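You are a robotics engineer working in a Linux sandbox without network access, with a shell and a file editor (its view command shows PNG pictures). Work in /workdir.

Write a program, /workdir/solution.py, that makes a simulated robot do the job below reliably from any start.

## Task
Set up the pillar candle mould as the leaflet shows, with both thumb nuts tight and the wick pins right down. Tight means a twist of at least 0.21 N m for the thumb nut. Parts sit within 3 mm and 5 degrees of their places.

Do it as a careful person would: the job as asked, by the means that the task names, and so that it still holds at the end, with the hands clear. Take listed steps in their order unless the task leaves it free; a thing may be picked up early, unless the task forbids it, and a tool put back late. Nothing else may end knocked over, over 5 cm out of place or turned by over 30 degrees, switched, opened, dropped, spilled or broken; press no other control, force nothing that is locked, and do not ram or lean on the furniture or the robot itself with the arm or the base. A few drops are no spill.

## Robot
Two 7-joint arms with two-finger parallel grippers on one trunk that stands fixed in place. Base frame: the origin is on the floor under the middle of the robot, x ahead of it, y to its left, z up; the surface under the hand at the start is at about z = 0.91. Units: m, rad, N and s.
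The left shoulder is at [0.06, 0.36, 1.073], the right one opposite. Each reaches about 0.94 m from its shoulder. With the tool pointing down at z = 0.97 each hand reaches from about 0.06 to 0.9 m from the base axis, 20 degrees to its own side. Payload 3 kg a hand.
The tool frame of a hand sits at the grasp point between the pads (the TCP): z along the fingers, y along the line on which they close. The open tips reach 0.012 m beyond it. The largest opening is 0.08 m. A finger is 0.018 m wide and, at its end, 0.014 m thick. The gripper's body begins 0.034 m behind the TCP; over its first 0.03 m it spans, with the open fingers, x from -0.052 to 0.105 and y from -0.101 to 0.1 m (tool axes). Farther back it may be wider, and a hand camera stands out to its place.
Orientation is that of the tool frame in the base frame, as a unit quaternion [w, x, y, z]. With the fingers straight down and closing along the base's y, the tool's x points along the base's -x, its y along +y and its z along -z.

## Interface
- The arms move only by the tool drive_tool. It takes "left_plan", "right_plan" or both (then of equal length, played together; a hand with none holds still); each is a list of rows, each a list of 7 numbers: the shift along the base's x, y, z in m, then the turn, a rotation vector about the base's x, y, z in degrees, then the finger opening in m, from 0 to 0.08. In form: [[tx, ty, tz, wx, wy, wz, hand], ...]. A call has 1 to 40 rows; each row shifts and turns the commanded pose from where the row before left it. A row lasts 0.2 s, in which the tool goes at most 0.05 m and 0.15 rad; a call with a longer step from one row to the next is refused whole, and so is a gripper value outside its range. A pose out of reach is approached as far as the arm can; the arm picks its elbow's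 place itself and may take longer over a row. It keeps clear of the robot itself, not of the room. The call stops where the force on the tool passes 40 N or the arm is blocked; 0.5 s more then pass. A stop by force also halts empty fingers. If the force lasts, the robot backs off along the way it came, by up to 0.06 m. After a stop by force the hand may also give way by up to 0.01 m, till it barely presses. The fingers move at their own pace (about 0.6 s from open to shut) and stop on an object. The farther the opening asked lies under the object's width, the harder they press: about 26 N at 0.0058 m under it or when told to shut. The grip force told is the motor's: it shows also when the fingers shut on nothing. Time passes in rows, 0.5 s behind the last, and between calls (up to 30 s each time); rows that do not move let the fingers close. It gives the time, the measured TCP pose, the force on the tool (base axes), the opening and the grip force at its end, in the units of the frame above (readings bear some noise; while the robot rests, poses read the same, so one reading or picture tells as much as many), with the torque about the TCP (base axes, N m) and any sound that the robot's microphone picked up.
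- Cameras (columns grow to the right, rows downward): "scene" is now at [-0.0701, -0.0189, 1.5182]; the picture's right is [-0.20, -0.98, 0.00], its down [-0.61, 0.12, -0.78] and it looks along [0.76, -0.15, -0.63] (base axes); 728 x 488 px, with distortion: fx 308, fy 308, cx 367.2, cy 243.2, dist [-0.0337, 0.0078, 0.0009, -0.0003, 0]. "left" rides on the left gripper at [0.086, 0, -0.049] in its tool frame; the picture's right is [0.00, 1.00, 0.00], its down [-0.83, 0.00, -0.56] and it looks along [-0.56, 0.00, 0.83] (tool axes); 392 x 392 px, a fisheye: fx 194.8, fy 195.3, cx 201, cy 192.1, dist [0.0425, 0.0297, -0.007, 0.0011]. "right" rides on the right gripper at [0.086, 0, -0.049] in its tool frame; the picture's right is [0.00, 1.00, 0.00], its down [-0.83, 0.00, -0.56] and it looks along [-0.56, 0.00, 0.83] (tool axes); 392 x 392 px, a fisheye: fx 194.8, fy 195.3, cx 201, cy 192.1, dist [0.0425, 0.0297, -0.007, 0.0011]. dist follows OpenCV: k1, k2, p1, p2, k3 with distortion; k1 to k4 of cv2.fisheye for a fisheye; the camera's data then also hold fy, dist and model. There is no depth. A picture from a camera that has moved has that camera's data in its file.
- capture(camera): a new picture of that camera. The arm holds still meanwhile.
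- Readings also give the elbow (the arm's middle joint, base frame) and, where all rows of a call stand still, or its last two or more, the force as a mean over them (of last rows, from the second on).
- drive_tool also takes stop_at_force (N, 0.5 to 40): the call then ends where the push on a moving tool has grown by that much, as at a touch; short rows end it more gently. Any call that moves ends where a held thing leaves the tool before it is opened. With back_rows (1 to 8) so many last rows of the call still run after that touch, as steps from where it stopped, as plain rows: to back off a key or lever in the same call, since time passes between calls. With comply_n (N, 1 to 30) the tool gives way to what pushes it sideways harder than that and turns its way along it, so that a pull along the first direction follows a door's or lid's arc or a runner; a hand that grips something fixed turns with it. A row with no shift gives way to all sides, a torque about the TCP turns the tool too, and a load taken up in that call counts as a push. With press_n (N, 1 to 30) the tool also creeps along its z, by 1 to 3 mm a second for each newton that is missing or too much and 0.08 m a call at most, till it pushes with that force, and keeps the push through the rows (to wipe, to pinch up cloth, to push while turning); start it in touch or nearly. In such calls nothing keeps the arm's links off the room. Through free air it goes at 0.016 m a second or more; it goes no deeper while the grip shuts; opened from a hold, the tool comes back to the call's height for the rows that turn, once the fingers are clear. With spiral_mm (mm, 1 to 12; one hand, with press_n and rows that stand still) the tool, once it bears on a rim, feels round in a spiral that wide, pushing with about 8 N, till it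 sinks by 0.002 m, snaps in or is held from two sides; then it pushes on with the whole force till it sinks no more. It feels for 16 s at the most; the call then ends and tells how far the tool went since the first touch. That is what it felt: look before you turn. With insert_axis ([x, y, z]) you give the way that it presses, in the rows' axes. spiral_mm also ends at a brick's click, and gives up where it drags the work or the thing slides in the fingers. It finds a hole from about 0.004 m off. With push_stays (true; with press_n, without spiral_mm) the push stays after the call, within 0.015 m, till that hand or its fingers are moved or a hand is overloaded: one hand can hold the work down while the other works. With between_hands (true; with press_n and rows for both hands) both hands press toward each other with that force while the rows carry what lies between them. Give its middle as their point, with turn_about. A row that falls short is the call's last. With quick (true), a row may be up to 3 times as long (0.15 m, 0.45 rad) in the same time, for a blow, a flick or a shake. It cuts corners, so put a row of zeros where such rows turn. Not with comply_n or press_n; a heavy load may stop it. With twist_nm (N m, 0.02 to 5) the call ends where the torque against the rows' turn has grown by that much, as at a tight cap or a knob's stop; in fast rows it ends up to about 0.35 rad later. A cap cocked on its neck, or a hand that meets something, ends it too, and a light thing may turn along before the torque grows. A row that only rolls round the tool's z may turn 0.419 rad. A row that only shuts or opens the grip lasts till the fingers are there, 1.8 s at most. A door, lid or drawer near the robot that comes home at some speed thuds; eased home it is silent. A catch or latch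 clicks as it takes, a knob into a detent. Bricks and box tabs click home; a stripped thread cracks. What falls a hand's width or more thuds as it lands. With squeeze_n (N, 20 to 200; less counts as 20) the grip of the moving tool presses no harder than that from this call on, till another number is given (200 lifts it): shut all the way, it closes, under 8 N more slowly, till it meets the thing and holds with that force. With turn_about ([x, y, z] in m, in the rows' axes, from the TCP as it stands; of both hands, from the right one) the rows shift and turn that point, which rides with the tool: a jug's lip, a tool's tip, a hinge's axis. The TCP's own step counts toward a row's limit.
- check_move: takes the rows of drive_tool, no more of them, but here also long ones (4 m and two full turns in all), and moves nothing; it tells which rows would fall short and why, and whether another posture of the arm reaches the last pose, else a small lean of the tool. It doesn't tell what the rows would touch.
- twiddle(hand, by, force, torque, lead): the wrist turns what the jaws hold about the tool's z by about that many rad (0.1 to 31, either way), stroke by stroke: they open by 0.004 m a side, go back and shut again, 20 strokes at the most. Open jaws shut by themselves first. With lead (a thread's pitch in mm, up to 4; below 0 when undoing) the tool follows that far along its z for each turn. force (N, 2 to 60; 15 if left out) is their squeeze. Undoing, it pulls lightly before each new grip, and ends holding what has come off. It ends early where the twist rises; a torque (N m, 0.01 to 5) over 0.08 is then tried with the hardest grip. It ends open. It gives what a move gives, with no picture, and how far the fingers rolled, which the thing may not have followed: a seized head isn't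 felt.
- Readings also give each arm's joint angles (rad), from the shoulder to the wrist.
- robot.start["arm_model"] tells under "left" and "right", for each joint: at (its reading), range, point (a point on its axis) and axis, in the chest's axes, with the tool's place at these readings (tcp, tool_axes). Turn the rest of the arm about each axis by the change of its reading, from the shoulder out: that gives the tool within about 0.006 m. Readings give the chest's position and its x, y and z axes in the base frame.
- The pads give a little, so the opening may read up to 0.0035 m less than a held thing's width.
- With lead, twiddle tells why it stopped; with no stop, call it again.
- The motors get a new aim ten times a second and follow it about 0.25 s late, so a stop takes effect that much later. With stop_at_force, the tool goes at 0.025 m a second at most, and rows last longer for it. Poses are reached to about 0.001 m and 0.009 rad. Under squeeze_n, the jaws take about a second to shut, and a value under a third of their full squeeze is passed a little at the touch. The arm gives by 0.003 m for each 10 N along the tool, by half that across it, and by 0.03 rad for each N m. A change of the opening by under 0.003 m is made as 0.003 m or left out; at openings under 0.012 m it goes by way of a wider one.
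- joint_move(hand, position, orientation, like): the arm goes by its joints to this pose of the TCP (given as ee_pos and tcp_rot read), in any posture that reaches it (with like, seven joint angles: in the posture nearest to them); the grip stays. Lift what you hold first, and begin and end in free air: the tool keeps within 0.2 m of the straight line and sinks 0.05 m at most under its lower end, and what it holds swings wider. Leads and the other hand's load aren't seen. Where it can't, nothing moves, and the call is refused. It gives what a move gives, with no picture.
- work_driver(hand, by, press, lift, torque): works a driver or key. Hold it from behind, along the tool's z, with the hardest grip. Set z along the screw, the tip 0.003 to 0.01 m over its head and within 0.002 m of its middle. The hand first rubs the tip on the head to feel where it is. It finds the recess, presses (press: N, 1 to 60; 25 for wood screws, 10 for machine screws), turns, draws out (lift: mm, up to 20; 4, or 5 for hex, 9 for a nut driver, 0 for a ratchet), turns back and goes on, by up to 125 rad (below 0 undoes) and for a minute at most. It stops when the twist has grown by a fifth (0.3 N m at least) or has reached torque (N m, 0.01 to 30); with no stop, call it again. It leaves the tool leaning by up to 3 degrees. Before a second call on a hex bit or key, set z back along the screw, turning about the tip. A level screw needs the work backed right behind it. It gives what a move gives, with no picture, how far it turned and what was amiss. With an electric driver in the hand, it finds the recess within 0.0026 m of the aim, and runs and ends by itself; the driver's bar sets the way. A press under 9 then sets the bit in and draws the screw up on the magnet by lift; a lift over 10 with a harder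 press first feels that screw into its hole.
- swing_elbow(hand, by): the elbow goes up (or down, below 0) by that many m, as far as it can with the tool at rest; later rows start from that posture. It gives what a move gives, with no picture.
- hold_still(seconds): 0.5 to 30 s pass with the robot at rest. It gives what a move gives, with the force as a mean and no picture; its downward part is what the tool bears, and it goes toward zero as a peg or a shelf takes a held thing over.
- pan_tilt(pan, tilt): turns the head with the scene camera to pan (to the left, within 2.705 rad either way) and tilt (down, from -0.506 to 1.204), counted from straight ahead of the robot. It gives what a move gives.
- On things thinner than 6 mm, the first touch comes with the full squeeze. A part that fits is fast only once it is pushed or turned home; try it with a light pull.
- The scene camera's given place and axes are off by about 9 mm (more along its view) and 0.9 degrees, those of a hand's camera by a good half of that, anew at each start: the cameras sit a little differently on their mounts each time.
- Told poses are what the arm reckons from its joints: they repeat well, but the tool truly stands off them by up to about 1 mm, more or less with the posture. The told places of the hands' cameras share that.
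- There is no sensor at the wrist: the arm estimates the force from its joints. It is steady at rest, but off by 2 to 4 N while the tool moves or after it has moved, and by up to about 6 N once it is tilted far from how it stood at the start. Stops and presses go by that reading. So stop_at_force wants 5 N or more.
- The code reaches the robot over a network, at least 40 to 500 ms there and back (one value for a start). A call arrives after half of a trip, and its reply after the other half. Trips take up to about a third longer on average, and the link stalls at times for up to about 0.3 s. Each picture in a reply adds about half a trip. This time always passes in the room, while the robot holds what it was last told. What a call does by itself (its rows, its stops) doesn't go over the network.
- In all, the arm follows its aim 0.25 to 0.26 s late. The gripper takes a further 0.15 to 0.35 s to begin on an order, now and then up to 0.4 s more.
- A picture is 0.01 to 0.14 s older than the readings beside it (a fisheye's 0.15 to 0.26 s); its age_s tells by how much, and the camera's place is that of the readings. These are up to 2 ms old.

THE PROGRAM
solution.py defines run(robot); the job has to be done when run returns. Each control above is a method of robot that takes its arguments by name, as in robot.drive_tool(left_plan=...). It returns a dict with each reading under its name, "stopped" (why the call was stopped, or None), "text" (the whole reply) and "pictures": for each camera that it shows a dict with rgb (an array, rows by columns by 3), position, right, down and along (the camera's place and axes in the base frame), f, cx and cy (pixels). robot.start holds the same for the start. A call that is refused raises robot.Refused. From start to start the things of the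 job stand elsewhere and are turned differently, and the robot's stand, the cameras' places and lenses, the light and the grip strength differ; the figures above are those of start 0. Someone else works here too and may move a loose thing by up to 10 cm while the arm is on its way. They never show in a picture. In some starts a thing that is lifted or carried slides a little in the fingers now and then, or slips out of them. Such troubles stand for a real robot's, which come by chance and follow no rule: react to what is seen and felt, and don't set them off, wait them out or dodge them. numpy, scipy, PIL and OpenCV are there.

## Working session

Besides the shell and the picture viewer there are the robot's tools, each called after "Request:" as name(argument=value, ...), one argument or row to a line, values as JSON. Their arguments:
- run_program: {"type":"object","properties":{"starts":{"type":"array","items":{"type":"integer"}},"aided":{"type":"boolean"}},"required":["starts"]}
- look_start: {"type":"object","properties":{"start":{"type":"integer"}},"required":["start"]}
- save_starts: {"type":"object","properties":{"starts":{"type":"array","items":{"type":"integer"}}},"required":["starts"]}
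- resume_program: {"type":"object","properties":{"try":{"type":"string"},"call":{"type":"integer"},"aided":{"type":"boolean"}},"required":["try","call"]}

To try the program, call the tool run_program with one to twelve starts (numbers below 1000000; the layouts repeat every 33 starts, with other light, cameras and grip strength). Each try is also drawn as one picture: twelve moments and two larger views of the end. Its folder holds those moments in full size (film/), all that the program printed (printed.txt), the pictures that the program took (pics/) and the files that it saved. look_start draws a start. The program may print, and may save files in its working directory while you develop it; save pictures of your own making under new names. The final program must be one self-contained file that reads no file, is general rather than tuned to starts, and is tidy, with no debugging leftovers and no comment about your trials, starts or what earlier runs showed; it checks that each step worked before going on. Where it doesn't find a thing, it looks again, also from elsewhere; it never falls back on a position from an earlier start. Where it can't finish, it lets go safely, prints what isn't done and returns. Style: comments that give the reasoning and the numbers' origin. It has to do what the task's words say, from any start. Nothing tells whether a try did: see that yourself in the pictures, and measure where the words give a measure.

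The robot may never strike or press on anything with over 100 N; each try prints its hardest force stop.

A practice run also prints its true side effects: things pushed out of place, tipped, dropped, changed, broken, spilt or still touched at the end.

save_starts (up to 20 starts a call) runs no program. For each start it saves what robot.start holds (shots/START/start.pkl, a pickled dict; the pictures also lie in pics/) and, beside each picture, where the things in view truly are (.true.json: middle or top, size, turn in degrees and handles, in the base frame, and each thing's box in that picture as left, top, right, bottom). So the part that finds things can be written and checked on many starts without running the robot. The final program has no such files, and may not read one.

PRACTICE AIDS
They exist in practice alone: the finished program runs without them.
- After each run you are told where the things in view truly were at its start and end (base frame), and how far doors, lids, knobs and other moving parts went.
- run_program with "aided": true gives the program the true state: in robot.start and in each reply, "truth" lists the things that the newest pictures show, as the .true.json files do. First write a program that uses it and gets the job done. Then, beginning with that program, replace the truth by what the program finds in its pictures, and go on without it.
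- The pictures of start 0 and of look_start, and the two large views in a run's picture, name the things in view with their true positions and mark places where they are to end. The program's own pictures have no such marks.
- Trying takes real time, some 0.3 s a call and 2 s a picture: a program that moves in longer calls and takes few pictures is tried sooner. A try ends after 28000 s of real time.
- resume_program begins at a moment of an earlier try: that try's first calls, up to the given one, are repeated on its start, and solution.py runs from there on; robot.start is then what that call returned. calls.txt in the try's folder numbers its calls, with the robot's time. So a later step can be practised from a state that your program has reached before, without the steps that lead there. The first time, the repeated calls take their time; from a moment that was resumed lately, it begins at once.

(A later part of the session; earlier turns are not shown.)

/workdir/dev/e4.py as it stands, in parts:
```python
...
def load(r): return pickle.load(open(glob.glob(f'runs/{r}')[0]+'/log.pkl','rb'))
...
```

```bash
cd /workdir; cat src/60_job.py
```

```text
# ---------------------------------------------------------------------------------------------
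# The job
# ---------------------------------------------------------------------------------------------
TIGHT_TWIST = 0.25                 # N m: the 0.21 asked for, and the scatter of its measure
AMPLE_TWIST = 0.45                 # N m: with much more, the whole mould would turn on the worktop
GIVE = np.degrees(0.03)            # by so much the arm yields for each N m, as described
# Where to try next, along the hand's x and y, if a part meets the rim.  The camera looks along x,
# so it is least sure that way; the chamfers catch from 1.5 mm off.  A pin that has swung in the
# fingers by 6 degrees has its tip 12 mm off.
NUDGES = 0.002 * np.array([(0, 0), (0, 0), (1, 0), (-1, 0), (0, 1), (0, -1), (2, 0), (-2, 0)])
PIN_NUDGES = 0.003 * np.array([(0, 0), (1, 0), (-1, 0), (2, 0), (-2, 0), (3, 0), (-3, 0), (4, 0), (-4, 0), (0, 0.7), (0, -0.7)])


class Job(Bench):
    def __init__(self, robot):
        super().__init__(robot)
        self.origin = None         # where the held part was taken from, and at what yaw
        self.tight = False

    def work(self):
        """Assemble; after a mishap, free the hand, look what has become of things and go on from there."""
        self.survey()
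        for mishaps in range(20):
            try:
                if mishaps:
                    self.put_back()
                    self.find_again(self.busy)
                while part := next((part for part in self.order if part not in self.stack), None):
                    if part.kind == "pin" and not self.tight:
                        self.clamp()
                    if part is self.tubes[0]:
                        self.free_the_bar()
                    self.fit_part(part)
                return
            except Mishap as mishap:
                print(f"Trying again: {mishap}.")
                note('MISHAP', mishap)
                self.forget(mishap.lost)
        raise GiveUp("too much keeps going wrong")

    # ---- moving parts about on the worktop

    def take(self, part, grasp):
        """Pick a part up, looking at it from just above and again from between the open fingers."""
        arm, planned = self.arms[grasp.side], part.moved(part.p)
        above = (part.heights()[1] + 0.03 - grasp.pose[2]) * UP

        def pose():
            """The grasp goes along with the part as that is seen more exactly."""
            turned = heading((part.R @ planned.R.T)[:, 0])
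            return np.append(part.world(planned.local(grasp.pose[:3])), grasp.pose[3:]) + turned * YAW

        self.use(arm)
        arm.travel(within_reach(arm.side, pose() + above), self.balls(), opening_for(part, True))
        self.sight(arm.look(), part, (12, 7, 4, 2))
        arm.go(within_reach(arm.side, pose() + above))
        if not arm.feel(pose(), 0.005, 8):
            part.failed.append(grasp.pose)
            raise Mishap(f"the fingers met something beside the {part.name}")
        self.sight(arm.look(), part, (8, 5, 3, 2))
        arm.settle(pose())
        arm.fingers(0.0, squeeze_n=GRIPS[part.kind].squeeze)
        note('grip', part.name, arm.side, grasp.room, pose()[3:], arm.width)
        if not -0.0045 < arm.width - part.width < 0.002:       # the pads give by up to 3.5 mm
            part.failed.append(grasp.pose)
            arm.fingers(opening_for(part, True))
            raise Mishap(f"the fingers did not close on the {part.name}")
        view = arm.look()
        copy = refined([view], part, self.scene)
        if copy.support > SEEN:
            part.become(copy)
        if part.kind == "pin" and part.tilt > 25:              # the pads have turned it square to themselves
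            axis = part.R[:, 2] - view.tool[:, 1] * (part.R[:, 2] @ view.tool[:, 1])
            part.become(part.centred(part.middle, turn(Z, heading(axis) - heading(part.R[:, 2])) @ part.R))
        self.origin = part.moved(part.p), arm.pose[3]
        arm.held, arm.hold = part, hold_of(part, view.tcp, view.tool)
        note('hold', arm.hold[0] * 1000, copy.support, copy.sighted)
        arm.go(within_reach(arm.side, arm.aim + (0.05 if part.kind == "pin" else 0.02) * UP), stride=0.015)

    def sight(self, view, part, reaches):
        copy = refined([view], part, self.scene, reaches)
        note('sight', part.name, (copy.p - part.p)[:2] * 1000, copy.support, copy.sighted)
        if copy.support < SEEN or np.linalg.norm(copy.middle - part.middle) > 0.012:
            raise Mishap(f"the {part.name} is not where it was", part)
        part.become(copy)

    def check_hold(self, arm, view):
        """Allow for it if the part has slid along the pads.  Over the other parts, only a clear outline counts."""
        part = arm.held
        motions = [[*view.tool[:, 0], 0, 0, 0], [*view.tool[:, 1], 0, 0, 0]] + [[0, 0, 0, *view.tool[:, 2]]] * (part.kind == "bar")
        copy = refined([view], part, self.scene, (9, 6, 4, 2), np.array(motions))
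        slid = (copy.p - part.p) @ view.tool[:, 0]
        note('held', part.name, (copy.p - part.p) @ view.tool * 1000, copy.support, copy.sighted, arm.width)
        if copy.support > 0.75 and abs(slid) > 0.0012:
            arm.hold = (arm.hold[0] + slid * X, arm.hold[1])
            arm.carry(view.tool)

    def let_go(self, arm, rise):
        part, arm.held = arm.held, None
        arm.fingers(opening_for(part, False))
        arm.go(within_reach(arm.side, arm.aim + rise * UP), stride=0.012, rest=2)

    def set_down(self, arm, place, yaw):
        """Put the held part at a place on the worktop, feeling for it."""
        part = arm.held
        pose = put_pose(arm.side, arm.hold, place, yaw)
        drops = place.heights()[0] > TABLE + 0.002
        arm.travel(within_reach(arm.side, pose + (0.05 if part.kind == "pin" else 0.03) * UP), self.balls([part]))
        if arm.feel(pose + 0.008 * UP, 0.005, 7):
            arm.go(pose - (0 if drops else 0.006) * UP, stride=0.0015, stop_at_force=5)
        note('set down', part.name, place.p, place.tilt, (arm.pose - pose)[2])
        self.let_go(arm, 0.05)
        if stands(place):
            part.become(part.moved(place.p, turn(Z, heading(part.R[:, 0]))))
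            self.sight(arm.look(), part, (14, 8, 4, 2))
        else:                      # it may tip or roll either way
            self.forget(part)
            self.find_again(arm)

    def put_back(self):
        if self.busy.held:
            self.set_down(self.busy, *self.origin)

    def find_place(self, part, take, pattern, keep_clear):
        """(place, yaw) to set a part down so that the right hand can take it later, off the keep_clear grasps."""
        now, later = self.balls([part]), self.balls_at_turn_of(part, leave=False)
        best = TIGHT, None, None
        for place in islice(self.free_places(part, pattern), 400):
            if not any(in_the_way(place, grasp, 0.08, 0.008) for grasp in keep_clear):
                put = best_put(take.side, take.hold, place, now, 0.02)
                if put and put.room > best[0]:
                    rested = place if part.kind == "pin" else place.resting(place.R if stands(place) else np.eye(3))
                    again = next((grasp for lean in GRIPS[part.kind].leans[:3] for grasp in takes("right", rested, lean, later)), None)
                    if again and min(put.room, again.room) > best[0]:
                        best = min(put.room, again.room), place, put.pose[3]
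                if best[0] > 2 * SNUG:
                    break
        if best[1] is None:
            raise GiveUp(f"there is no room to set the {part.name} down")
        return best[1:]

    def ferry(self, part, keep_clear=(), depth=0):
        """Move a part to a handier place, first moving what stands in the way of that."""
        plan = any_grasp(part, self.balls([part]))
        if (plan is None or plan[0] < SNUG) and depth < 2 and (ideal := any_grasp(part, self.balls([part, *self.loose()]))):
            self.make_way(part, [ideal[1], *keep_clear], depth + 1)
            plan = any_grasp(part, self.balls([part]))
        if plan is None:
            raise GiveUp(f"neither hand can get at the {part.name}")
        _, take, pattern = plan
        place, yaw = self.find_place(part, take, pattern, keep_clear)
        note('FERRY', part.name, take.side, take.pose, take.room, 'to', place.p, place.tilt, yaw)
        self.take(part, take)
        self.set_down(self.arms[take.side], place, yaw)

    def make_way(self, part, grasps, depth):
        """Move the loose parts that the first of the grasps would touch out of the way of them all."""
        for other in self.loose():
            if other is not part and in_the_way(other, grasps[0], opening_for(part, True), 0.003):
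                self.ferry(other, grasps, depth)

    def balls_at_turn_of(self, part, leave=True):
        """The room once the parts before this one are on their seats; unless they leave, they count twice."""
        earlier = [other for other in self.order[:self.order.index(part)] if other not in self.stack]
        return np.vstack([self.balls([part] + earlier * leave)] + [self.seated(other).cloud() for other in earlier])

    def free_the_bar(self):
        """The hand spans 10 cm either side of the bar; if the tubes will stand within that, move it now."""
        plan = direct_plan(self.bar, self.seated(self.bar), self.balls_at_turn_of(self.bar))
        if plan is None or plan[0] < 2 * SNUG:
            self.ferry(self.bar)

    # ---- fitting parts

    def fit_part(self, part):
        """Take a part to its seat.  One that has fallen, or is hard to get at, goes to a better place first."""
        for moves in range(6):
            seat, balls = self.seated(part), self.balls([part])
            plan = direct_plan(part, seat, balls) if stands(part) or part.kind == "pin" else None
            if plan and (plan[0] > SNUG or moves > 1 or part.kind == "pin"):
                self.take(part, plan[1])
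                return self.insert(part, plan[2].pose[3])
            put, ideal = (usual_put(seat, GRIPS[part.kind].leans[0], room) for room in (balls, self.balls([part, *self.loose()])))
            if ideal and (put is None or put.room < min(SNUG, ideal.room)):
                self.make_way(part, [ideal], 0)
            else:
                self.ferry(part)
            if part in self.stack:
                return
        raise GiveUp(f"the hand has no room to fit the {part.name}")

    def insert(self, part, yaw):
        """Lower the held part onto its seat, stopping at a touch, and see that it stays there."""
        arm, entry = self.hand, GRIPS[part.kind].entry
        leaders = [self.bar] if part.kind == "pin" else None   # a pin has to meet the bar's hole, and the bar has play

        def pose():
            return put_pose("right", arm.hold, self.seated(part), yaw)

        arm.travel(within_reach("right", pose() + (entry + 0.02) * UP), self.balls([part]))
        view = arm.look()
        self.check_hold(arm, view)
        self.sight_stack(view, leaders)
        bottomed = 0
        for nudge in PIN_NUDGES if part.kind == "pin" else NUDGES:
            arm.go(pose() + (entry + 0.004) * UP, stride=0.004, rest=2, stop_at_force=8)
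            self.sight_stack(arm.look(), leaders)
            nudge = np.append(turn(Z, yaw)[:2, :2] @ nudge, np.zeros(4))
            arm.settle(pose() + nudge + (entry + 0.003) * UP)
            short = self.press_home(arm, pose(), entry, nudge * (part.kind == "pin"))
            note('insert', part.name, nudge[:2] * 1000, 'short', short * 1000, (arm.pose - pose())[:2] * 1000)
            # If it goes in twice and stops a little short each time, it has slid down in the fingers.
            bottomed += short < min(entry - 0.0025, 0.005)
            if short < 0.0015 or bottomed > 1:
                break
            arm.go(arm.aim + (entry + 0.005 - short) * UP, stride=0.008)
        else:
            raise Mishap(f"the {part.name} does not go in")
        self.let_go(arm, 0.045)
        self.add_to_stack(part)
        view = arm.look()
        self.sight_stack(view, leaders)
        copy = refined([view], part, self.scene, motions=LIFT)
        note('PLACED', part.name, (copy.p - part.p)[2] * 1000, copy.support, copy.sighted)
        if copy.support < GONE or (copy.support > SEEN and abs(copy.p[2] - part.p[2]) > 0.003):
            raise Mishap(f"the {part.name} does not sit on its seat", part)

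    @staticmethod
    def press_home(arm, pose, entry, swing):
        """Go down to the height of pose until something bears 6 N; give how far short of it the hand is left.

        A stop takes 0.25 s, so the rows are short where a touch is to be expected: at the entry and at the seat.
        Once a pin's tip is in its hole, the hand goes back by swing, which sets the pin upright again.
        """
        def lower(height, stride, force):
            return arm.go(arm.aim + (pose[2] + height - arm.pose[2]) * UP, stride=stride, rest=1, stop_at_force=force)

        free = lower(max(entry - 0.006, 0), 0.0015, 6)
        if free and swing.any():
            arm.go(arm.aim - swing, stride=0.002, rest=1)
        if free and entry > 0.02:
            free = lower(0.008, 0.004, 8)
        if free:
            lower(-0.0015, 0.0015, 6)
        for radius in (0.0008, 0.0012, 0.0016):
            short = arm.pose[2] - pose[2]
            if not 0.001 < short < entry - 0.0025:
                break
            # It is in but has caught: bear on it (3 mm make 10 N) and go round a small circle.
            note('rubs', short * 1000)
            middle = arm.aim - min(short + 0.001, 0.003) * UP
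            ring = [middle + np.append(radius * turn(Z, angle) @ X, [0, 0, 0]) for angle in range(0, 361, 45)]
            arm.follow([middle] + ring + [middle], stop_at_force=20)
            lower(-0.0015, 0.0015, 6)
        return arm.pose[2] - pose[2]

    # ---- the thumb nuts

    def clamp(self):
        """Run both nuts down and tighten them by turns: one tightened alone levers the bar up."""
        for nut in self.nuts:
            self.run_down(nut)
        for nut in self.nuts[::-1]:
            self.wind(nut, 20, 20, 0)
        twists, held = {nut: 0.0 for nut in self.nuts}, 0
        for nut in self.nuts * 4:  # the stack may still settle, so go on until neither nut turns any more
            turned, twist = self.wind(nut, 45, 4, 32)
            held = held + 1 if turned < 45 else 0              # the next corner is up to 30 degrees away
            twists[nut] = max(twists[nut] * bool(held), twist)
            if held >= 2 and min(twists.values()) > TIGHT_TWIST:
                break
        if min(twists.values()) < 0.21:
            raise GiveUp("the fingers slip on a nut before it is tight")
        print("The nuts hold " + " and ".join(f"{twist:.2f}" for twist in twists.values()) + " N m.")
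        self.tight = True

    def go_to_nut(self, nut):
        """Bring the open fingers round a nut on its stud, wound back for a stroke; give the stroke's angle."""
        arm, opening = self.hand, opening_for(nut, False)
        yaws = middle_yaw("right", nut.p) + np.arange(YAW_RANGE - 4, -YAW_RANGE, -8.0)
        boxes, balls = HAND_BODY + finger_boxes(opening), self.balls([nut, self.bar, self.plate])
        free = "".join("+" if clearance("right", grasp_pose(nut, yaw, 0), boxes, balls) > 0.002 else " " for yaw in yaws)
        longest = max(free.split(" "), key=len)
        if len(longest) < 10:
            raise GiveUp("there is no room to turn a nut")
        yaw = yaws[free.index(longest)]
        self.use(arm)
        if np.linalg.norm(arm.pose[:2] - nut.p[:2]) < 0.004 and arm.pose[2] < nut.p[2] + 0.02:
            arm.spin(yaw - arm.aim[3])
        else:
            arm.travel(grasp_pose(nut, yaw, 0) + 0.035 * UP, self.balls(), opening)
            self.sight_stack(arm.look())
        if not arm.feel(grasp_pose(nut, yaw, 0), 0.005, 8):
            raise Mishap("the fingers met something beside a nut")
        view = arm.look()
        self.sight_stack(view)
        copy = refined([view], nut, self.scene, (8, 5, 3, 2), LIFT)
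        if copy.support < SEEN:
            raise Mishap("a nut does not show on its stud")
        nut.become(copy)
        note('nut', self.nuts.index(nut), self.gap(nut) * 1000, nut.support, nut.sighted, 8.0 * (len(longest) - 1))
        arm.go(arm.aim + np.append(nut.p[:2] - arm.pose[:2], np.zeros(4)))
        return 8 * (len(longest) - 1)

    def gap(self, nut):
        return nut.p[2] - self.bar.p[2] - BAR_HEIGHT

    def run_down(self, nut):
        """Spin a nut down in long strokes, of 1 mm each, while it is surely clear of the bar.

        The gap is seen to about 0.5 mm.  A long stroke on a nut that has stopped would drag the mould about.
        """
        arm = self.hand
        for _ in range(30):
            sweep = self.go_to_nut(nut)
            degrees = min(sweep, (self.gap(nut) - 0.0007) / PITCH * 360)
            if degrees < 90:
                return
            sink = PITCH * degrees / 360
            arm.fingers(0.0, squeeze_n=20)
            arm.go(arm.aim - sink / 2 * UP)        # a turning row may not shift: push a little first, pull a little last
            arm.spin(-degrees)
            note('stroke', degrees, arm.twist, (arm.pose - arm.aim)[3])
            arm.fingers(opening_for(nut, False))
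            nut.p = nut.p - sink * Z
        raise GiveUp("a nut does not run down its stud")

    def wind(self, nut, squeeze, step, onward):
        """Turn a nut in steps until it stands still, then the hand onward; give the turn till then and the peak twist.

        The nut has twelve flats.  Once it stands still the pads ride up its corners, which parts the
        fingers by 0.5 to 0.9 mm and gives the most twist that the grip can.
        """
        arm, total = self.hand, 0
        for _ in range(6):
            sweep = self.go_to_nut(nut)
            arm.spin(-8, rest=1)                   # shows how far the joint lags with no load
            slack = (arm.pose - arm.aim)[3]
            arm.fingers(0.0, squeeze_n=squeeze)
            widths, twists, stopped = [arm.width], [0.0], None
            for turned in range(step, sweep - 8, step):
                arm.spin(-step, rest=1)
                widths.append(arm.width)
                # The told torque scatters by 0.09 N m; how far the arm yields is a second measure.
                twists.append((arm.twist + ((arm.pose - arm.aim)[3] - slack) / GIVE) / 2)
                ample = min(twists[-2:]) > AMPLE_TWIST
                if stopped is None and (ample or arm.width > min(widths) + 0.00035):
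                    stopped = turned
                if ample or (stopped and turned >= stopped + onward):
                    break
            arm.fingers(opening_for(nut, False))
            note('wind', self.nuts.index(nut), squeeze, stopped, ' '.join(f'{t * 100:.0f}/{w * 1e4 - 280:.0f}' for t, w in zip(twists, widths)))
            if stopped:
                return total + stopped, np.convolve(twists, [0.5, 0.5], "valid").max()
            total += sweep
        raise GiveUp("a nut turns on and on")

    # ---- the end

    def withdraw(self):
        """Leave nothing in the fingers, and the hands clear."""
        for step in (self.put_back, lambda: self.busy.held and self.let_go(self.busy, 0.05), lambda: self.park(self.busy)):
            try:
                step()
            except (Mishap, GiveUp) as trouble:
                print(f"While withdrawing: {trouble}.")


def run(robot):
    job = Job(robot)
    try:
        job.work()
    except (GiveUp, Mishap, robot.Refused) as trouble:
        print(f"Stopping: {trouble}.")
        note('GIVE UP', trouble)
    if job.scene:
        job.withdraw()
    undone = [part.name for part in job.order if part not in job.stack] + ["tightening the nuts"] * (not job.tight)
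    print("Not done: " + ", ".join(undone) if undone else "The mould is set up.")
```

```bash
cd /workdir; sed -n 66,74p src/40_bench.py; ls runs | tail -15; grep -n -B12 -A14 "MISHAP" runs/026_start53/notes.txt | head -150 | cut -c1-170
```

```text
def perched_options(views, part, grid, known, rivals):
    """Fitted guesses at a part that rests on other things, at any height and tilt, away from its rivals."""
    spots = [spot for height in np.arange(0.008, 0.15, 0.012)
             for spot in seek(views, part.centred(np.array([0, 0, TABLE + height]), np.eye(3)), grid, rivals, 2)]
    tilts = (25, 50, 90, 135) if part.solids[0].round else (15,)
    turns = [np.eye(3), turn(X, 180)] + [turn(turn(Z, yaw) @ X, tilt) for tilt in tilts for yaw in range(0, 360, 45)]
    options = [refined(views, guess.centred(guess.middle, R @ guess.R), known, (9, 6, 4), ANY_MOTION)
023_start22
023_start23
023_start24
024_start18
025_start26
026_start33
026_start36
026_start38
026_start40
026_start41
026_start53
026_start54
026_start59
026_start60
026_start65
118- 482.6 #310 nut 0 7.229 0.8333 60 296
119- 489.7 #314 stroke 296 0.03 0.0573
120- 495.7 #318 stack [0.0346,-0.0237] 0.07966 0.6887 366
121- 495.7 #318 nut 0 6.289 0.9016 61 296
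122- 503.2 #322 stroke 296 -0.01 -0.0955
123- 510.0 #326 stack [-0.0366,0.5357] 0.1154 0.6806 360
124- 510.0 #326 nut 0 5.24 0.8689 61 296
125- 517.5 #330 stroke 296 -0.03 -0.09713
126- 524.3 #334 stack [-0.3526,-0.3771] 0.01265 0.6961 362
127- 524.3 #334 nut 0 4.322 0.8852 61 296
128- 531.2 #338 stroke 296 0.03 -0.2348
129- 537.2 #342 stack [0.0136,0.1188] 0.03209 0.6601 356
130: 537.2 #342 MISHAP a nut does not show on its stud
131- 552.6 #351 find stack 0.7599 [0.0714,0.0917,0.] 0.09908
132- 561.6 #353 stack [0.2625,-0.0412] -0.2326 0.6495 388
133- 564.4 #355 stack [-0.3441,0.1946] 0.0007504 0.6638 348
134- 564.4 #355 nut 0 3.177 0.6949 59 296
135- 571.4 #359 stroke 296 0.02 0.01027
136- 577.2 #363 stack [0.2339,-0.3157] 0.01852 0.6839 348
137- 577.2 #363 nut 0 2.058 0.6167 60 296
138- 584.2 #367 stroke 296 0.15 -0.152
139- 590.2 #371 stack [-0.2967,0.1803] 0.1126 0.5262 344
140- 590.2 #371 nut 0 1.101 0.661 59 296
141- 595.6 #375 stroke 115.5 0.07 0.07693
142- 600.1 #379 stack [-0.0491,0.4076] -0.1428 0.5374 348
143- 600.1 #379 nut 0 0.953 0.6066 61 296
144- 605.0 #383 stack [-1.9822,0.4279] -0.569 0.3919 421
145- 605.0 #383 stack [-2.4536,0.302] -0.9008 0.3995 423
146: 605.0 #383 MISHAP the plate is not where it was
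147- 619.0 #391 find stack 0.5745 [0.0011,0.7848,0.] 0.1323
148- 629.0 #394 stack [-2.6982,-0.5809] -2.08 0.563 373
149- 631.8 #396 stack [2.7748,0.076] 1.806 0.5457 339
150- 631.8 #396 nut 0 0.2895 0.6667 60 296
151- 636.6 #400 stack [-2.2715,-0.0171] -0.5454 0.3726 424
152- 636.6 #400 stack [-2.516,-0.0096] -0.6519 0.3729 421
153: 636.6 #400 MISHAP the plate is not where it was
154- 650.6 #408 find stack 0.5728 [-0.0846,0.5769,0.] 0.2033
155- 660.9 #411 stack [-1.5315,-0.793] -1.176 0.5535 383
156- 663.6 #413 stack [1.6481,-0.0032] 0.9202 0.5284 352
157- 663.6 #413 nut 0 0.3317 0.5775 71 296
158- 668.4 #417 stack [-2.2315,0.1895] -0.4007 0.3546 423
159- 668.4 #417 stack [-2.7715,0.1165] -0.4689 0.3522 423
160: 668.4 #417 MISHAP the plate is not where it was
161- 682.4 #425 find stack 0.5657 [0.0418,0.4606,0.] 0.3144
162- 692.4 #428 stack [-2.0633,-0.3232] -1.612 0.5296 372
163- 695.1 #430 stack [1.0457,-0.1319] 0.5599 0.4809 341
164- 695.1 #430 nut 0 0.1998 0.6338 71 296
165- 699.9 #434 stack [-2.1271,0.4758] 0.2632 0.3602 422
166- 699.9 #434 stack [-2.4396,0.3509] 0.2233 0.3688 423
167: 699.9 #434 MISHAP the plate is not where it was
168- 713.9 #442 find stack 0.5677 [1.0355,0.8181,0.] 1.053
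169- 724.0 #445 stack [-1.6928,-1.0496] -1.23 0.4947 378
170- 726.7 #447 stack [1.6533,-0.0361] 0.9261 0.5406 357
171- 726.7 #447 nut 0 0.1945 0.5915 71 296
172- 731.5 #451 stack [-0.4846,0.3411] 0.8959 0.4225 426
173- 731.5 #451 stack [-3.9278,-0.3598] -1.106 0.3286 420
174: 731.5 #451 MISHAP the plate is not where it was
175- 745.5 #459 find stack 0.5742 [-0.0597,0.7613,0.] 0.2585
176- 755.6 #462 stack [-2.5312,-0.5956] -1.872 0.5618 372
177- 758.4 #464 stack [2.671,-0.2257] 1.634 0.5449 345
178- 758.4 #464 nut 0 -0.7564 0.6349 63 296
179- 763.1 #468 stack [-2.899,0.1195] -0.5936 0.3389 422
180- 763.1 #468 stack [-3.8659,-0.2591] -1.264 0.3842 419
181: 763.1 #468 MISHAP the plate is not where it was
182- 777.1 #476 find stack 0.5459 [-0.172,0.9108,0.] 0.2102
183- 787.1 #479 stack [-2.1736,-1.1281] -1.299 0.5229 371
184- 790.1 #480 stop stopped in row 10 (right hand): the force on the tool change 
185- 790.1 #481 stack [0.2478,0.1781] -0.11 0.5601 341
186- 790.1 #481 nut 0 -0.1744 0.5938 64 296
187- 794.9 #485 stack [1.0727,0.322] 1.59 0.5595 420
188- 797.6 #487 stack [0.6849,0.0202] 0.07315 0.4927 412
189- 797.6 #487 nut 1 7.418 0.6479 71 296
190- 804.4 #491 stroke 296 0.13 -0.02616
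191- 810.4 #495 stack [0.0432,-0.0361] -0.2443 0.5196 408
192- 810.4 #495 nut 1 6.701 0.7465 71 296
193- 817.4 #499 stroke 296 0.16 -0.1766
194- 823.4 #503 stack [1.4865,0.0462] -0.6989 0.4743 409
195- 823.4 #503 nut 1 6.397 0.7606 71 296
```

```bash
cd /workdir; grep -n -B6 -A6 "stop" runs/026_start41/notes.txt | cut -c1-170 | head -80; cat dev/calls.py; cat dev/e4.py dev/e5.py
```

```text
40- 166.8 #107 PLACED wide cone -0.03779 0.8113 53
41- 166.8 #107 FERRY bar right [0.5353,-0.1547,0.9254,-84.6219,10.,0.] 0.01 to [0.656,0.048,0.91] 0 210
42- 173.0 #110 sight bar [0.008,-0.7692] 0.8623 138
43- 176.0 #113 sight bar [0.2117,-0.2972] 0.7755 98
44- 182.2 #118 grip bar right 0.01 [-84.5448,10.,0.] 0.0199
45- 182.2 #119 hold [-2.0382,0.302,14.5697] 0.72 75
46: 200.8 #125 stop stopped in row 8 (right hand): the force on the tool changed 
47- 200.8 #125 set down bar [0.656,0.048,0.91] 0 0.0001001
48- 204.3 #128 sight bar [1.2742,0.5845] 0.9833 120
49- 210.1 #131 sight narrow tube [-0.9473,-0.637] 0.816 125
50- 213.5 #134 sight narrow tube [-0.2082,-0.1238] 0.8986 148
51- 220.2 #139 grip narrow tube right 0.01 [140.9694,10.,0.] 0.0416
52- 220.2 #140 hold [-11.3308,0.5873,69.2788] 0.951 102
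--
58- 240.5 #155 PLACED narrow tube 0.4667 0.8468 124
59- 240.5 #155 FERRY medium tube left [0.9396,0.1269,0.9818,-195.8536,45.,0.] 0.01 to [0.56,-0.256,0.91] 0 -159.9
60- 252.2 #159 sight medium tube [-0.6426,-0.4564] 1 60
61- 255.6 #162 sight medium tube [-0.0171,0.0395] 1 60
62- 262.3 #167 grip medium tube left 0.01 [-195.8536,45.,0.] 0.0483
63- 262.3 #168 hold [-45.3363,0.2972,56.7289] 1 40
64: 275.4 #173 stop stopped in row 10 (left hand): the force on the tool changed 
65- 275.4 #173 set down medium tube [0.56,-0.256,0.91] 0 0.0003003
66- 278.9 #176 sight medium tube [1.6374,-1.3407] 1 57
67- 288.9 #180 sight medium tube [-0.5669,-0.0408] 1 130
68- 292.3 #183 sight medium tube [-0.4241,-0.3612] 0.8986 148
69- 299.0 #188 grip medium tube right 0.01 [56.5658,10.,0.] 0.048
70- 299.0 #189 hold [-12.3547,0.1222,69.0031] 0.8835 103
--
98- 401.8 #264 sight nut [0.3142,0.2398] 0.9865 74
99- 405.9 #267 grip nut right 0.01 [29.8036,0.,0.] 0.0293
100- 405.9 #268 hold [-0.12,0.2976,14.0018] 1 35
101- 411.4 #272 held nut [-0.0655,-0.0822,0.] 0.9714 35 0.0293
102- 411.4 #272 stack [0.4143,0.1692] -0.05798 0.6834 379
103- 413.5 #274 stack [0.2986,0.262] -0.09511 0.6512 367
104: 421.8 #280 stop stopped in row 5 (right hand): the force on the tool changed 
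105- 421.8 #280 insert nut [0.,0.] short 0.6 [0.4691,0.9459]
106- 424.9 #283 stack [-0.3243,-0.6943] 0.08507 0.7065 402
107- 424.9 #283 PLACED nut 1.004 0.8475 59
108- 429.2 #285 sight nut [0.0039,0.3416] 1 63
109- 432.4 #288 sight nut [0.6717,0.5684] 0.9868 76
110- 438.6 #293 grip nut right 0.01 [36.3717,0.,0.] 0.0288
111- 438.6 #294 hold [0.3264,0.1358,13.7004] 1 35
112- 444.8 #298 held nut [-0.0712,0.1034,0.] 1 35 0.0288
113- 444.8 #298 stack [0.287,0.1402] -0.08482 0.6861 360
114- 446.9 #300 stack [-0.1738,0.2067] 0.01569 0.6703 367
115: 455.0 #306 stop stopped in row 5 (right hand): the force on the tool changed 
116- 455.0 #306 insert nut [0.,0.] short 0.3 [-0.198,0.4452]
117- 458.1 #309 stack [-0.1112,-0.295] 0.2446 0.7413 402
118- 458.1 #309 PLACED nut 0.7843 0.8305 59
119- 463.2 #311 stack [-0.8032,-0.4831] -0.08721 0.7131 396
120- 465.9 #313 stack [0.006,0.1517] -0.08665 0.6847 413
121- 465.9 #313 nut 0 7.641 0.9367 79 296
--
190- 822.0 #589 stack [0.2947,0.0538] -0.03713 0.7101 396
191- 822.0 #589 nut 0 -0.01866 0.9437 71 296
192- 844.8 #612 wind 0 45 44 0/15 23/15 18/13 18/8 20/8 23/7 21/7 25/7 23/7 23/7 46/10 37/13 30/15 29/15 21/14 23/13 4/8 42/8 36/11 22/14
193- 850.1 #615 stack [0.3513,-0.8906] -0.1361 0.7642 386
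194- 852.8 #617 stack [0.1943,0.138] -0.1172 0.6658 374
195- 852.8 #617 nut 1 -0.6388 0.6282 78 296
196: 855.6 #620 stop stopped in row 1 (right hand): the force on the tool passed  
197- 880.4 #644 wind 1 45 60 0/15 8/15 -1/13 -10/11 8/8 8/8 11/8 9/8 7/8 5/8 13/8 8/8 14/8 13/8 19/8 28/13 18/14 6/15 4/15 -9/13 -18/8 12/8 24/11 21/13
198- 885.3 #647 stack [-0.4516,-0.3069] -0.1707 0.7147 389
199- 888.0 #649 stack [0.0716,-0.2351] -0.04332 0.7254 397
200- 888.0 #649 nut 0 0.06724 0.8571 77 296
201- 903.5 #664 wind 0 45 12 0/11 1/8 41/8 41/13 27/14 23/15 23/15 24/13 16/10 39/8 32/10 29/13
202- 908.0 #667 stack [0.2671,-0.3737] 0.04891 0.6846 390
--
227-1030.2 #748 sight pin [-0.052,-0.0059] 0.9091 55
228-1036.5 #753 grip pin right 0.01 [-31.3992,10.,0.] 0.0132
229-1036.5 #754 hold [-20.5943,1.0022,113.5481] 0.6 11
230-1045.8 #758 held pin [-0.2212,0.1057,0.] 0.4667 10 0.0132
231-1045.8 #758 stack [-0.0489,-0.0479] -0.09676 0.9625 80
232-1047.8 #760 stack [0.0227,0.0221] 0.05588 0.9375 80
233:1061.0 #767 stop stopped in row 4 (right hand): the force on the tool changed 
234-1061.0 #767 rubs 6.9
235-1065.5 #769 insert pin [0.,0.] short -0.4 [0.1307,-0.6334]
236-1069.3 #772 stack [-0.1403,-0.1372] 0.03064 0.9189 74
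237-1069.3 #772 PLACED pin -2.025 0.3571 28
import pickle,numpy as np,sys,glob
def show(r,a,b,key=None):
    L=pickle.load(open(glob.glob(f'runs/{r}')[0]+'/log.pkl','rb'))
    for i in range(a,min(b,len(L))):
        n,k,o=L[i]
        if n=='capture':
            if key: print(i,'cap',[(t['centre'],t['yaw'],t.get('tilt')) for t in o.get('truth',[]) if key in t['name']])
            continue
        s='left' if 'left_plan' in k else 'right'; r=np.array(k.get(s+'_plan',[[0]*7]))
        x=[l[:170] for l in o['text'].split('\n') if 'reach' in l or l.startswith('stopped') or 'sound' in l]
        print(i,o['t'],s[0],len(r),r.sum(0)[:3].round(3),r.sum(0)[5].round(),r[-1,6].round(3),[f'{a[:4]}{b}' for a,b in k.items() if 'plan' not in a],o[s+'_ee_pos'],o[s+'_width'],o[s+'_grasp_force'],o[s+'_force'],*x)
if __name__=='__main__': show(sys.argv[1],int(sys.argv[2]),int(sys.argv[3]),*sys.argv[4:])
# offline: survey from a log's first captures, whatever the moves between them
import sys; A=sys.argv[1:]; sys.argv=sys.argv[:1]
exec(open('dev/e1.py').read()); exec(open('src/50_plan.py').read()); exec(open('src/60_job.py').read())
def load(r): return pickle.load(open(glob.glob(f'runs/{r}')[0]+'/log.pkl','rb'))
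def view_at(L,i,b):
    side=L[i][1]['camera']; o=next(L[k][2] for k in range(i,-1,-1) if L[k][0]!='capture')
    return View(L[i][2]['pictures'][side],o[side+'_ee_pos'],o[side+'_width'],b.arms[side].mount)
def surveyed(r):
    L=load(r); F=type('R',(),{'start':L[0][2]}); j=Job(F)
    end=int([l for l in open(glob.glob(f'runs/{r}')[0]+'/notes.txt') if 'mounts' in l][0].split()[1][1:])
    caps=[i for i in range(end+1) if L[i][0]=='capture']
    j.tour=lambda arm,poses:[view_at(L,caps.pop(0),j) for _ in poses if caps]
    j.look_round=lambda *a:[view_at(L,i,j) for i in caps]
    j.arms['left'].go=lambda *a,**k:None
    j.survey(); return j,L
if __name__=='__main__':
  for r in A:
    NOTES.clear(); t0=time.time(); j,L=surveyed(r); T=truths(L[:30]); E={}
    for t in j.scene: E.setdefault(t.kind,[]).append(err(t,T)[1:])
    print(r,f'{time.time()-t0:.0f}s',' '.join(f"{k}:{max(np.linalg.norm(e) for e,_ in v):.1f}" for k,v in E.items()),[n for n in NOTES if 'pin' in n])
# offline: find_again on the pictures that followed a mishap.  args: run call n_in_stack lost_index
import sys; B=sys.argv[1:]; sys.argv=sys.argv[:1]
exec(open('dev/e4.py').read())
def test(r,call,n,lost):
    j,L=surveyed(r); NOTES.clear(); t0=time.time()
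    for p in j.order[:n]: j.add_to_stack(p)
    for nut in j.nuts:
        if nut in j.stack and lost is None: nut.p=nut.p-THREAD*Z
    if lost is not None: j.forget(j.order[lost])
    caps=[i for i in range(call+1,len(L)) if L[i][0]=='capture']; used=[]
    def nxt(k): 
        c=[caps.pop(0) for _ in range(min(k,len(caps)))]; used.extend(c); return [view_at(L,i,j) for i in c]
    j.look_round=lambda *a:nxt(4); j.look_from=lambda arm,poses:nxt(len(poses))
    try: j.find_again(j.hand); res='ok'
    except GiveUp as e: res=str(e)
    print(r,res,f'{time.time()-t0:.0f}s',len(used),'stack',len(j.stack)-1); print('   '+'\n   '.join(NOTES))
    T=truths([L[i] for i in used])
    for t in [j.plate]+([j.order[lost]] if lost is not None else []):
        tt,e,a=err(t,T); print('   =>',t.name,t.p,round(t.tilt),e.round(1),np.round(a,1),tt and (tt['tilt'],tt['centre']))
    return j
for a in B:
    r,c,n,l=a.split(','); test(r,int(c),int(n),None if l=='-' else int(l))
```

```bash
cd /workdir; export OMP_NUM_THREADS=1; python3 - <<'E'
import pickle,numpy as np
L=pickle.load(open('runs/026_start53/log.pkl','rb'))
for i in (310,334,342,355,363,371,379,383,396,400,487,503):
    n,k,o=L[i]
    if n!='capture': print(i,n); continue
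    print(i,[(t['name'][:9],np.round(t['centre'],4).tolist(),t.get('yaw'),t.get('tilt')) for t in o.get('truth',[]) if any(s in t['name'] for s in('bar','nut','plate','base'))])
E
python3 dev/calls.py 026_start53 334 343; cat dev/mont.py; ls runs/026_start53/pics | head -5; python3 dev/calls.py 026_start41 615 625
```

```text
310 [('mould pla', [0.685, -0.175, 0.978], -87.0, 0), ('clamp bar', [0.685, -0.175, 1.022], 93.0, 0), ('thumb nut', [0.691, -0.281, 1.043], 50.0, 0), ('thumb nut', [0.679, -0.069, 1.041], -148.0, 0)]
334 [('mould pla', [0.685, -0.175, 0.978], -87.0, 0), ('clamp bar', [0.685, -0.175, 1.022], 93.0, 0), ('thumb nut', [0.691, -0.281, 1.043], 50.0, 0), ('thumb nut', [0.679, -0.069, 1.038], 45.0, 0)]
342 [('mould pla', [0.685, -0.175, 0.978], -87.0, 0), ('clamp bar', [0.685, -0.175, 1.022], 93.0, 0), ('thumb nut', [0.691, -0.281, 1.043], 50.0, 0), ('thumb nut', [0.679, -0.069, 1.037], 110.0, 0)]
355 [('mould pla', [0.685, -0.175, 0.978], -87.0, 0), ('clamp bar', [0.685, -0.175, 1.022], 93.0, 0), ('thumb nut', [0.691, -0.281, 1.043], 50.0, 0), ('thumb nut', [0.679, -0.069, 1.037], 110.0, 0)]
363 [('mould pla', [0.685, -0.175, 0.978], -87.0, 0), ('clamp bar', [0.685, -0.175, 1.022], 93.0, 0), ('thumb nut', [0.691, -0.281, 1.043], 50.0, 0), ('thumb nut', [0.679, -0.069, 1.036], 176.0, 0)]
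371 [('mould pla', [0.685, -0.175, 0.978], -87.0, 0), ('clamp bar', [0.685, -0.174, 1.026], 93.0, 3), ('thumb nut', [0.691, -0.281, 1.044], 50.0, 3), ('thumb nut', [0.679, -0.069, 1.035], -107.0, 0)]
379 [('mould pla', [0.685, -0.175, 0.978], -87.0, 0), ('clamp bar', [0.684, -0.174, 1.027], 93.0, 3), ('thumb nut', [0.69, -0.28, 1.047], 49.0, 3), ('thumb nut', [0.679, -0.069, 1.035], -173.0, 0)]
383 [('mould pla', [0.685, -0.175, 0.978], -87.0, 0), ('clamp bar', [0.684, -0.174, 1.027], 93.0, 3), ('thumb nut', [0.69, -0.28, 1.047], 49.0, 3), ('thumb nut', [0.679, -0.069, 1.035], -173.0, 0)]
396 [('mould pla', [0.685, -0.175, 0.978], -87.0, 0), ('clamp bar', [0.684, -0.174, 1.027], 93.0, 3), ('thumb nut', [0.69, -0.28, 1.047], 49.0, 3), ('thumb nut', [0.679, -0.069, 1.035], -173.0, 0)]
400 [('mould pla', [0.685, -0.175, 0.978], -87.0, 0), ('clamp bar', [0.684, -0.174, 1.027], 93.0, 3), ('thumb nut', [0.69, -0.28, 1.047], 49.0, 3), ('thumb nut', [0.679, -0.069, 1.035], -173.0, 0)]
487 [('mould pla', [0.685, -0.175, 0.978], -87.0, 0), ('clamp bar', [0.684, -0.174, 1.025], 93.0, 2), ('thumb nut', [0.69, -0.281, 1.043], 49.0, 0), ('thumb nut', [0.679, -0.069, 1.035], -173.0, 1)]
503 [('mould pla', [0.685, -0.175, 0.978], -87.0, 0), ('clamp bar', [0.685, -0.175, 1.025], 92.0, 2), ('thumb nut', [0.69, -0.281, 1.042], 11.0, 0), ('thumb nut', [0.68, -0.069, 1.035], -156.0, 1)]
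335 525.3 r 1 [-0.001  0.     0.   ] 0.0 0.04 [] [0.6788, -0.0697, 1.0477] 0.0403 0.0 [-3.6, -0.2, 0.1]
336 527.2 r 3 [0. 0. 0.] 0.0 0.0 ['sque20'] [0.6786, -0.0695, 1.0478] 0.0291 19.5 [-2.4, -1.1, 0.8]
337 528.0 r 1 [ 0.     0.    -0.001] 0.0 0.0 [] [0.6786, -0.0695, 1.0478] 0.0291 20.0 [-2.6, -1.3, 3.3]
338 531.2 r 13 [0. 0. 0.] -296.0 0.0 [] [0.6789, -0.0693, 1.0468] 0.0291 19.4 [-2.6, 0.1, 1.0]
339 532.8 r 3 [0. 0. 0.] 0.0 0.04 [] [0.6789, -0.0693, 1.0468] 0.04 0.1 [-2.3, 0.4, 0.9]
340 536.0 r 13 [0. 0. 0.] 296.0 0.04 [] [0.6787, -0.0688, 1.0469] 0.04 0.1 [-1.5, -2.5, 0.4]
341 537.2 r 3 [ 0.001 -0.001 -0.   ] 0.0 0.04 ['stop8'] [0.6797, -0.0693, 1.0468] 0.04 0.1 [-1.8, -1.4, 1.6]
import sys,pickle,numpy as np,cv2
def mont(ims,cols=3,scale=1.0,out='view/m.png',labels=None):
    ims=[cv2.resize(np.ascontiguousarray(i),None,fx=scale,fy=scale,interpolation=cv2.INTER_CUBIC) for i in ims]
    h=max(i.shape[0] for i in ims); w=max(i.shape[1] for i in ims)
    rows=(len(ims)+cols-1)//cols
    W=np.zeros((rows*h,cols*w,3),np.uint8)
    for k,i in enumerate(ims):
        if i.ndim==2: i=np.dstack([i]*3)
        i=i.copy()
        if labels: cv2.putText(i,str(labels[k]),(4,14),cv2.FONT_HERSHEY_SIMPLEX,0.5,(255,0,255),1)
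        W[(k//cols)*h:(k//cols)*h+i.shape[0],(k%cols)*w:(k%cols)*w+i.shape[1]]=i
    cv2.imwrite(out,W[...,::-1])
000_left.json
000_left.png
000_right.json
000_right.png
000_scene.json
616 852.8 r 10 [ 0.001 -0.001 -0.035] 0.0 0.04 ['stop8'] [0.6249, -0.1028, 1.0396] 0.0405 0.0 [0.3, 0.5, 3.3]
618 853.6 r 1 [ 0.    -0.001  0.   ] 0.0 0.04 [] [0.625, -0.103, 1.0397] 0.04 0.0 [-1.0, 2.0, 3.3]
619 854.6 r 2 [0. 0. 0.] -8.0 0.04 [] [0.6257, -0.104, 1.04] 0.0405 0.1 [0.7, 0.9, 2.5]
620 855.6 r 3 [0. 0. 0.] 0.0 0.0 ['sque45'] [0.6252, -0.1039, 1.04] 0.0295 22.8 [-2.6, -0.2, 1.0] stopped in row 1 (right hand): the force on the tool passed its limit at 40 N (the readings are from after the stop); the commanded pose is now the measured one
621 856.6 r 2 [0. 0. 0.] -4.0 0.0 [] [0.6255, -0.104, 1.0401] 0.0295 23.5 [-0.7, 1.0, 1.1]
622 857.5 r 2 [0. 0. 0.] -4.0 0.0 [] [0.6254, -0.1041, 1.0401] 0.0293 22.6 [-1.2, -0.5, 0.0]
623 858.5 r 2 [0. 0. 0.] -4.0 0.0 [] [0.625, -0.1043, 1.0397] 0.0291 22.9 [-4.8, -0.1, 0.2]
624 859.5 r 2 [0. 0. 0.] -4.0 0.0 [] [0.6249, -0.1041, 1.0399] 0.0288 23.4 [-5.3, 0.4, -0.3]
```

```bash
cd /workdir; grep -H "MISHAP\|GIVE UP" runs/*/notes.txt | sed 's/runs.//; s/.notes.txt//' | grep -v "026_start65\|026_start53" | cut -c1-130; ls runs | wc -l
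```

```text
022_start10: 120.7 #59 MISHAP the medium cone is not where it was
022_start10: 304.6 #167 MISHAP the hand was stopped on its way up
022_start10: 306.1 #168 MISHAP the hand was stopped on its way up
022_start10: 307.6 #169 MISHAP the hand was stopped on its way up
022_start10: 309.3 #170 MISHAP the hand was stopped on its way up
022_start10: 310.6 #171 MISHAP the hand was stopped on its way up
022_start10: 311.8 #172 MISHAP the hand was stopped on its way up
022_start10: 313.0 #173 MISHAP the hand was stopped on its way up
022_start10: 313.0 #173 GIVE UP the same step keeps going wrong
022_start12: 219.3 #129 MISHAP the hand was stopped on its way up
022_start12: 220.5 #130 MISHAP the hand was stopped on its way up
022_start12: 221.7 #131 MISHAP the hand was stopped on its way up
022_start12: 222.8 #132 MISHAP the hand was stopped on its way up
022_start12: 224.0 #133 MISHAP the hand was stopped on its way up
022_start12: 225.2 #134 MISHAP the hand was stopped on its way up
022_start12: 226.3 #135 MISHAP the hand was stopped on its way up
022_start12: 226.3 #135 GIVE UP the same step keeps going wrong
022_start29:  85.8 #40 MISHAP the narrow cone slipped out of the fingers
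022_start29: 148.2 #75 GIVE UP I cannot find the narrow cone
022_start9: 137.6 #75 MISHAP the medium cone has slid in the fingers
022_start9: 495.3 #322 MISHAP the bar does not go in
023_start13:1601.5 #1282 MISHAP the fingers met something beside the nut
023_start13:1818.8 #1461 MISHAP the pin is not where it was
023_start13:1842.7 #1472 MISHAP the pin is not where it was
023_start13:1866.5 #1483 MISHAP the pin is not where it was
023_start13:1890.4 #1494 MISHAP the pin is not where it was
023_start13:1914.4 #1505 MISHAP the pin is not where it was
023_start13:1941.8 #1519 MISHAP the pin is not where it was
023_start13:1969.4 #1533 MISHAP the pin is not where it was
023_start13:1986.7 #1542 GIVE UP the same step keeps going wrong
023_start14:1211.5 #897 MISHAP the plate is not where it was
023_start14:1364.5 #1024 MISHAP the plate is not where it was
023_start14:1438.8 #1060 GIVE UP I cannot find the plate
023_start15: 345.4 #215 MISHAP the wide tube has slid in the fingers
023_start15: 382.4 #240 MISHAP the wide tube has slid in the fingers
023_start15: 417.9 #263 MISHAP the wide tube has slid in the fingers
023_start15: 453.1 #286 MISHAP the wide tube has slid in the fingers
023_start15: 841.9 #539 MISHAP the plate is not where it was
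023_start15: 882.9 #561 MISHAP the plate is not where it was
023_start15: 955.0 #597 GIVE UP I cannot find the plate
023_start16: 905.1 #523 MISHAP the pin is not where it was
023_start16: 972.5 #559 MISHAP the pin is not where it was
023_start16:1002.5 #573 MISHAP the pin is not where it was
023_start16:1032.8 #587 MISHAP the pin is not where it was
023_start16:1063.2 #601 MISHAP the pin is not where it was
023_start16:1093.4 #615 MISHAP the pin is not where it was
023_start16:1123.8 #629 MISHAP the pin is not where it was
023_start16:1154.1 #643 MISHAP the pin is not where it was
023_start16:1173.3 #652 GIVE UP the same step keeps going wrong
023_start17: 259.9 #129 MISHAP the narrow tube is not where it was
023_start17: 635.2 #332 MISHAP the hand was stopped on its way up
023_start17: 648.8 #339 MISHAP the nut is not where it was
023_start17: 682.7 #353 MISHAP the nut is not where it was
023_start17: 716.4 #367 MISHAP the nut is not where it was
023_start17: 750.2 #381 MISHAP the nut is not where it was
023_start17: 784.0 #395 MISHAP the nut is not where it was
023_start17: 817.6 #409 MISHAP the nut is not where it was
023_start17: 839.8 #418 GIVE UP the same step keeps going wrong
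023_start18: 407.5 #220 MISHAP the wide tube has slid in the fingers
023_start18: 446.2 #243 MISHAP the wide tube has slid in the fingers
023_start18: 484.4 #266 MISHAP the wide tube has slid in the fingers
023_start18:1221.1 #763 GIVE UP a nut does not get tight
023_start19: 147.7 #77 MISHAP the hand did not get where it was sent
023_start19: 150.0 #78 GIVE UP the hand did not get where it was sent
023_start20:  64.6 #29 MISHAP the narrow cone is not where it was
023_start20: 344.7 #207 MISHAP the wide tube has slid in the fingers
023_start20: 379.2 #230 MISHAP the wide tube has slid in the fingers
023_start20: 742.4 #472 MISHAP the plate is not where it was
023_start20: 815.6 #508 GIVE UP I cannot find the plate
023_start21: 395.0 #238 MISHAP the hand did not get where it was sent
023_start21: 420.1 #248 MISHAP the hand did not get where it was sent
023_start21: 445.4 #258 MISHAP the hand did not get where it was sent
023_start21: 470.5 #268 MISHAP the hand did not get where it was sent
023_start21: 499.0 #281 MISHAP the fingers met something beside the nut
023_start21: 528.1 #294 MISHAP the fingers met something beside the nut
023_start21: 557.2 #307 MISHAP the fingers met something beside the nut
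023_start21: 577.9 #316 GIVE UP the same step keeps going wrong
023_start22: 224.7 #136 MISHAP the hand was stopped on its way up
023_start22: 240.7 #143 MISHAP the narrow tube is not where it was
023_start22: 612.4 #371 MISHAP the nut is not where it was
023_start22:1666.8 #1289 MISHAP the pin is not where it was
023_start22:1694.1 #1303 MISHAP the pin is not where it was
023_start22:1721.5 #1317 MISHAP the pin is not where it was
023_start22:1748.8 #1331 MISHAP the pin is not where it was
023_start22:1776.1 #1345 MISHAP the pin is not where it was
023_start22:1879.5 #1410 MISHAP the pin is not where it was
023_start22:1903.0 #1421 MISHAP the pin is not where it was
023_start22:1926.6 #1432 MISHAP the pin is not where it was
023_start22:1950.0 #1443 MISHAP the pin is not where it was
023_start22:1973.5 #1454 MISHAP the pin is not where it was
023_start22:1997.0 #1465 MISHAP the pin is not where it was
023_start22:2020.5 #1476 MISHAP the pin is not where it was
023_start22:2038.0 #1485 GIVE UP the same step keeps going wrong
023_start23: 249.8 #142 MISHAP the wide cone is not where it was
023_start23: 477.3 #288 MISHAP the hand was stopped on its way up
023_start23: 494.5 #295 MISHAP the bar is not where it was
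023_start23: 932.1 #570 MISHAP the plate is not where it was
023_start23:1003.8 #606 GIVE UP I cannot find the plate
023_start24:  82.6 #41 MISHAP the narrow cone slipped out of the fingers
023_start24: 145.6 #76 GIVE UP I cannot find the narrow cone
026_start36: 179.3 #108 MISHAP the bar is not where it was
026_start38: 297.7 #189 MISHAP the wide tube is not where it was
026_start40: 195.8 #105 MISHAP the medium cone slipped out of the fingers
026_start40: 273.2 #143 MISHAP the medium cone slipped out of the fingers
026_start54: 323.8 #179 MISHAP the wide tube is not where it was
026_start54: 476.4 #240 GIVE UP I cannot find the wide tube
026_start59: 219.8 #122 MISHAP the narrow tube slipped out of the fingers
026_start59: 278.6 #144 MISHAP the hand did not get where it was sent
026_start59: 332.8 #166 GIVE UP neither hand can get at the narrow tube
63
```

```bash
cd /workdir; grep -B8 -A3 "slipped" runs/026_start59/notes.txt runs/026_start40/notes.txt | sed 's/runs.//; s/.notes.txt//' | cut -c1-170
```

```text
026_start59- 191.3 #107 stack [-0.0465,-0.086] -0.107 0.8415 151
026_start59- 191.3 #107 PLACED wide cone 0.4644 0.8235 51
026_start59- 191.3 #107 FERRY narrow tube left [0.921,0.0419,0.9818,-209.3549,45.,0.] 0.01 to [0.672,0.016,0.91] 0 -106.3
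026_start59- 204.6 #111 sight narrow tube [1.0245,-0.4624] 1 51
026_start59- 208.8 #114 sight narrow tube [-0.068,0.2086] 1 60
026_start59- 216.6 #119 grip narrow tube left 0.01 [-209.3549,45.,0.] 0.0409
026_start59- 216.6 #120 hold [-45.0906,-0.5528,56.3208] 1 123
026_start59- 219.8 #122 stop stopped in row 6 (left hand): the held thing left the tool;  
026_start59: 219.8 #122 MISHAP the narrow tube slipped out of the fingers
026_start59- 242.2 #131 find stack 0.7597 [-0.3225,0.945,0.] -0.2629
026_start59- 242.2 #131 identify narrow tube 0.93/247t90* 0.26/126t0 0.21/248t0 0.16/255t0
026_start59- 271.8 #142 identify narrow tube 0.92/25t90* 0.87/419t90 0.73/12t0 0.40/20t90
--
026_start40- 167.1 #87 stop stopped in row 8 (left hand): the force on the tool changed  
026_start40- 167.1 #87 set down medium cone [0.592,0.144,0.91] 0 -9.988e-05
026_start40- 170.7 #90 sight medium cone [0.1087,0.3841] 1 60
026_start40- 183.0 #94 sight medium cone [-0.2542,0.6236] 1 86
026_start40- 186.3 #97 sight medium cone [-0.0234,0.0405] 1 95
026_start40- 194.1 #102 grip medium cone right 0.01 [88.4678,10.,0.] 0.0499
026_start40- 194.1 #103 hold [-3.067,0.3662,19.8681] 1 60
026_start40- 195.8 #105 stop stopped in row 1 (right hand): the held thing left the tool; 
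026_start40: 195.8 #105 MISHAP the medium cone slipped out of the fingers
026_start40- 214.5 #114 find stack 0.885 [-0.1505,0.2271,0.] -0.2284
026_start40- 214.5 #114 identify medium cone 1.00/172t0* 0.63/183t180 0.37/27t90 0.35/20t90
026_start40- 244.0 #126 identify medium cone 1.00/318t0* 0.32/306t180 0.12/385t90 0.11/389t90
026_start40- 253.0 #129 sight medium cone [-0.2281,0.4861] 1 85
026_start40- 256.4 #132 sight medium cone [-0.1489,-0.2602] 1 93
026_start40- 264.0 #137 grip medium cone right 0.01 [88.6006,10.,0.] 0.0496
026_start40- 264.0 #138 hold [-4.0066,0.332,20.3131] 1 61
026_start40- 271.1 #142 held medium cone [-0.5012,-0.0849,0.] 0.9836 61 0.0496
026_start40- 271.1 #142 stack [0.193,-0.5952] 0.2871 0.7897 233
026_start40- 273.2 #143 stop stopped in row 7 (right hand): the held thing left the tool; 
026_start40: 273.2 #143 MISHAP the medium cone slipped out of the fingers
026_start40- 291.9 #152 find stack 0.8679 [0.3643,0.1224,0.] 0.01256
026_start40- 291.9 #152 identify medium cone 0.29/42t90 0.21/39t90 0.15/34t180 0.14/152t90
026_start40- 291.9 #152 identify medium cone 1.00/166t21* 1.00/166t18 1.00/164t20 1.00/163t21
```

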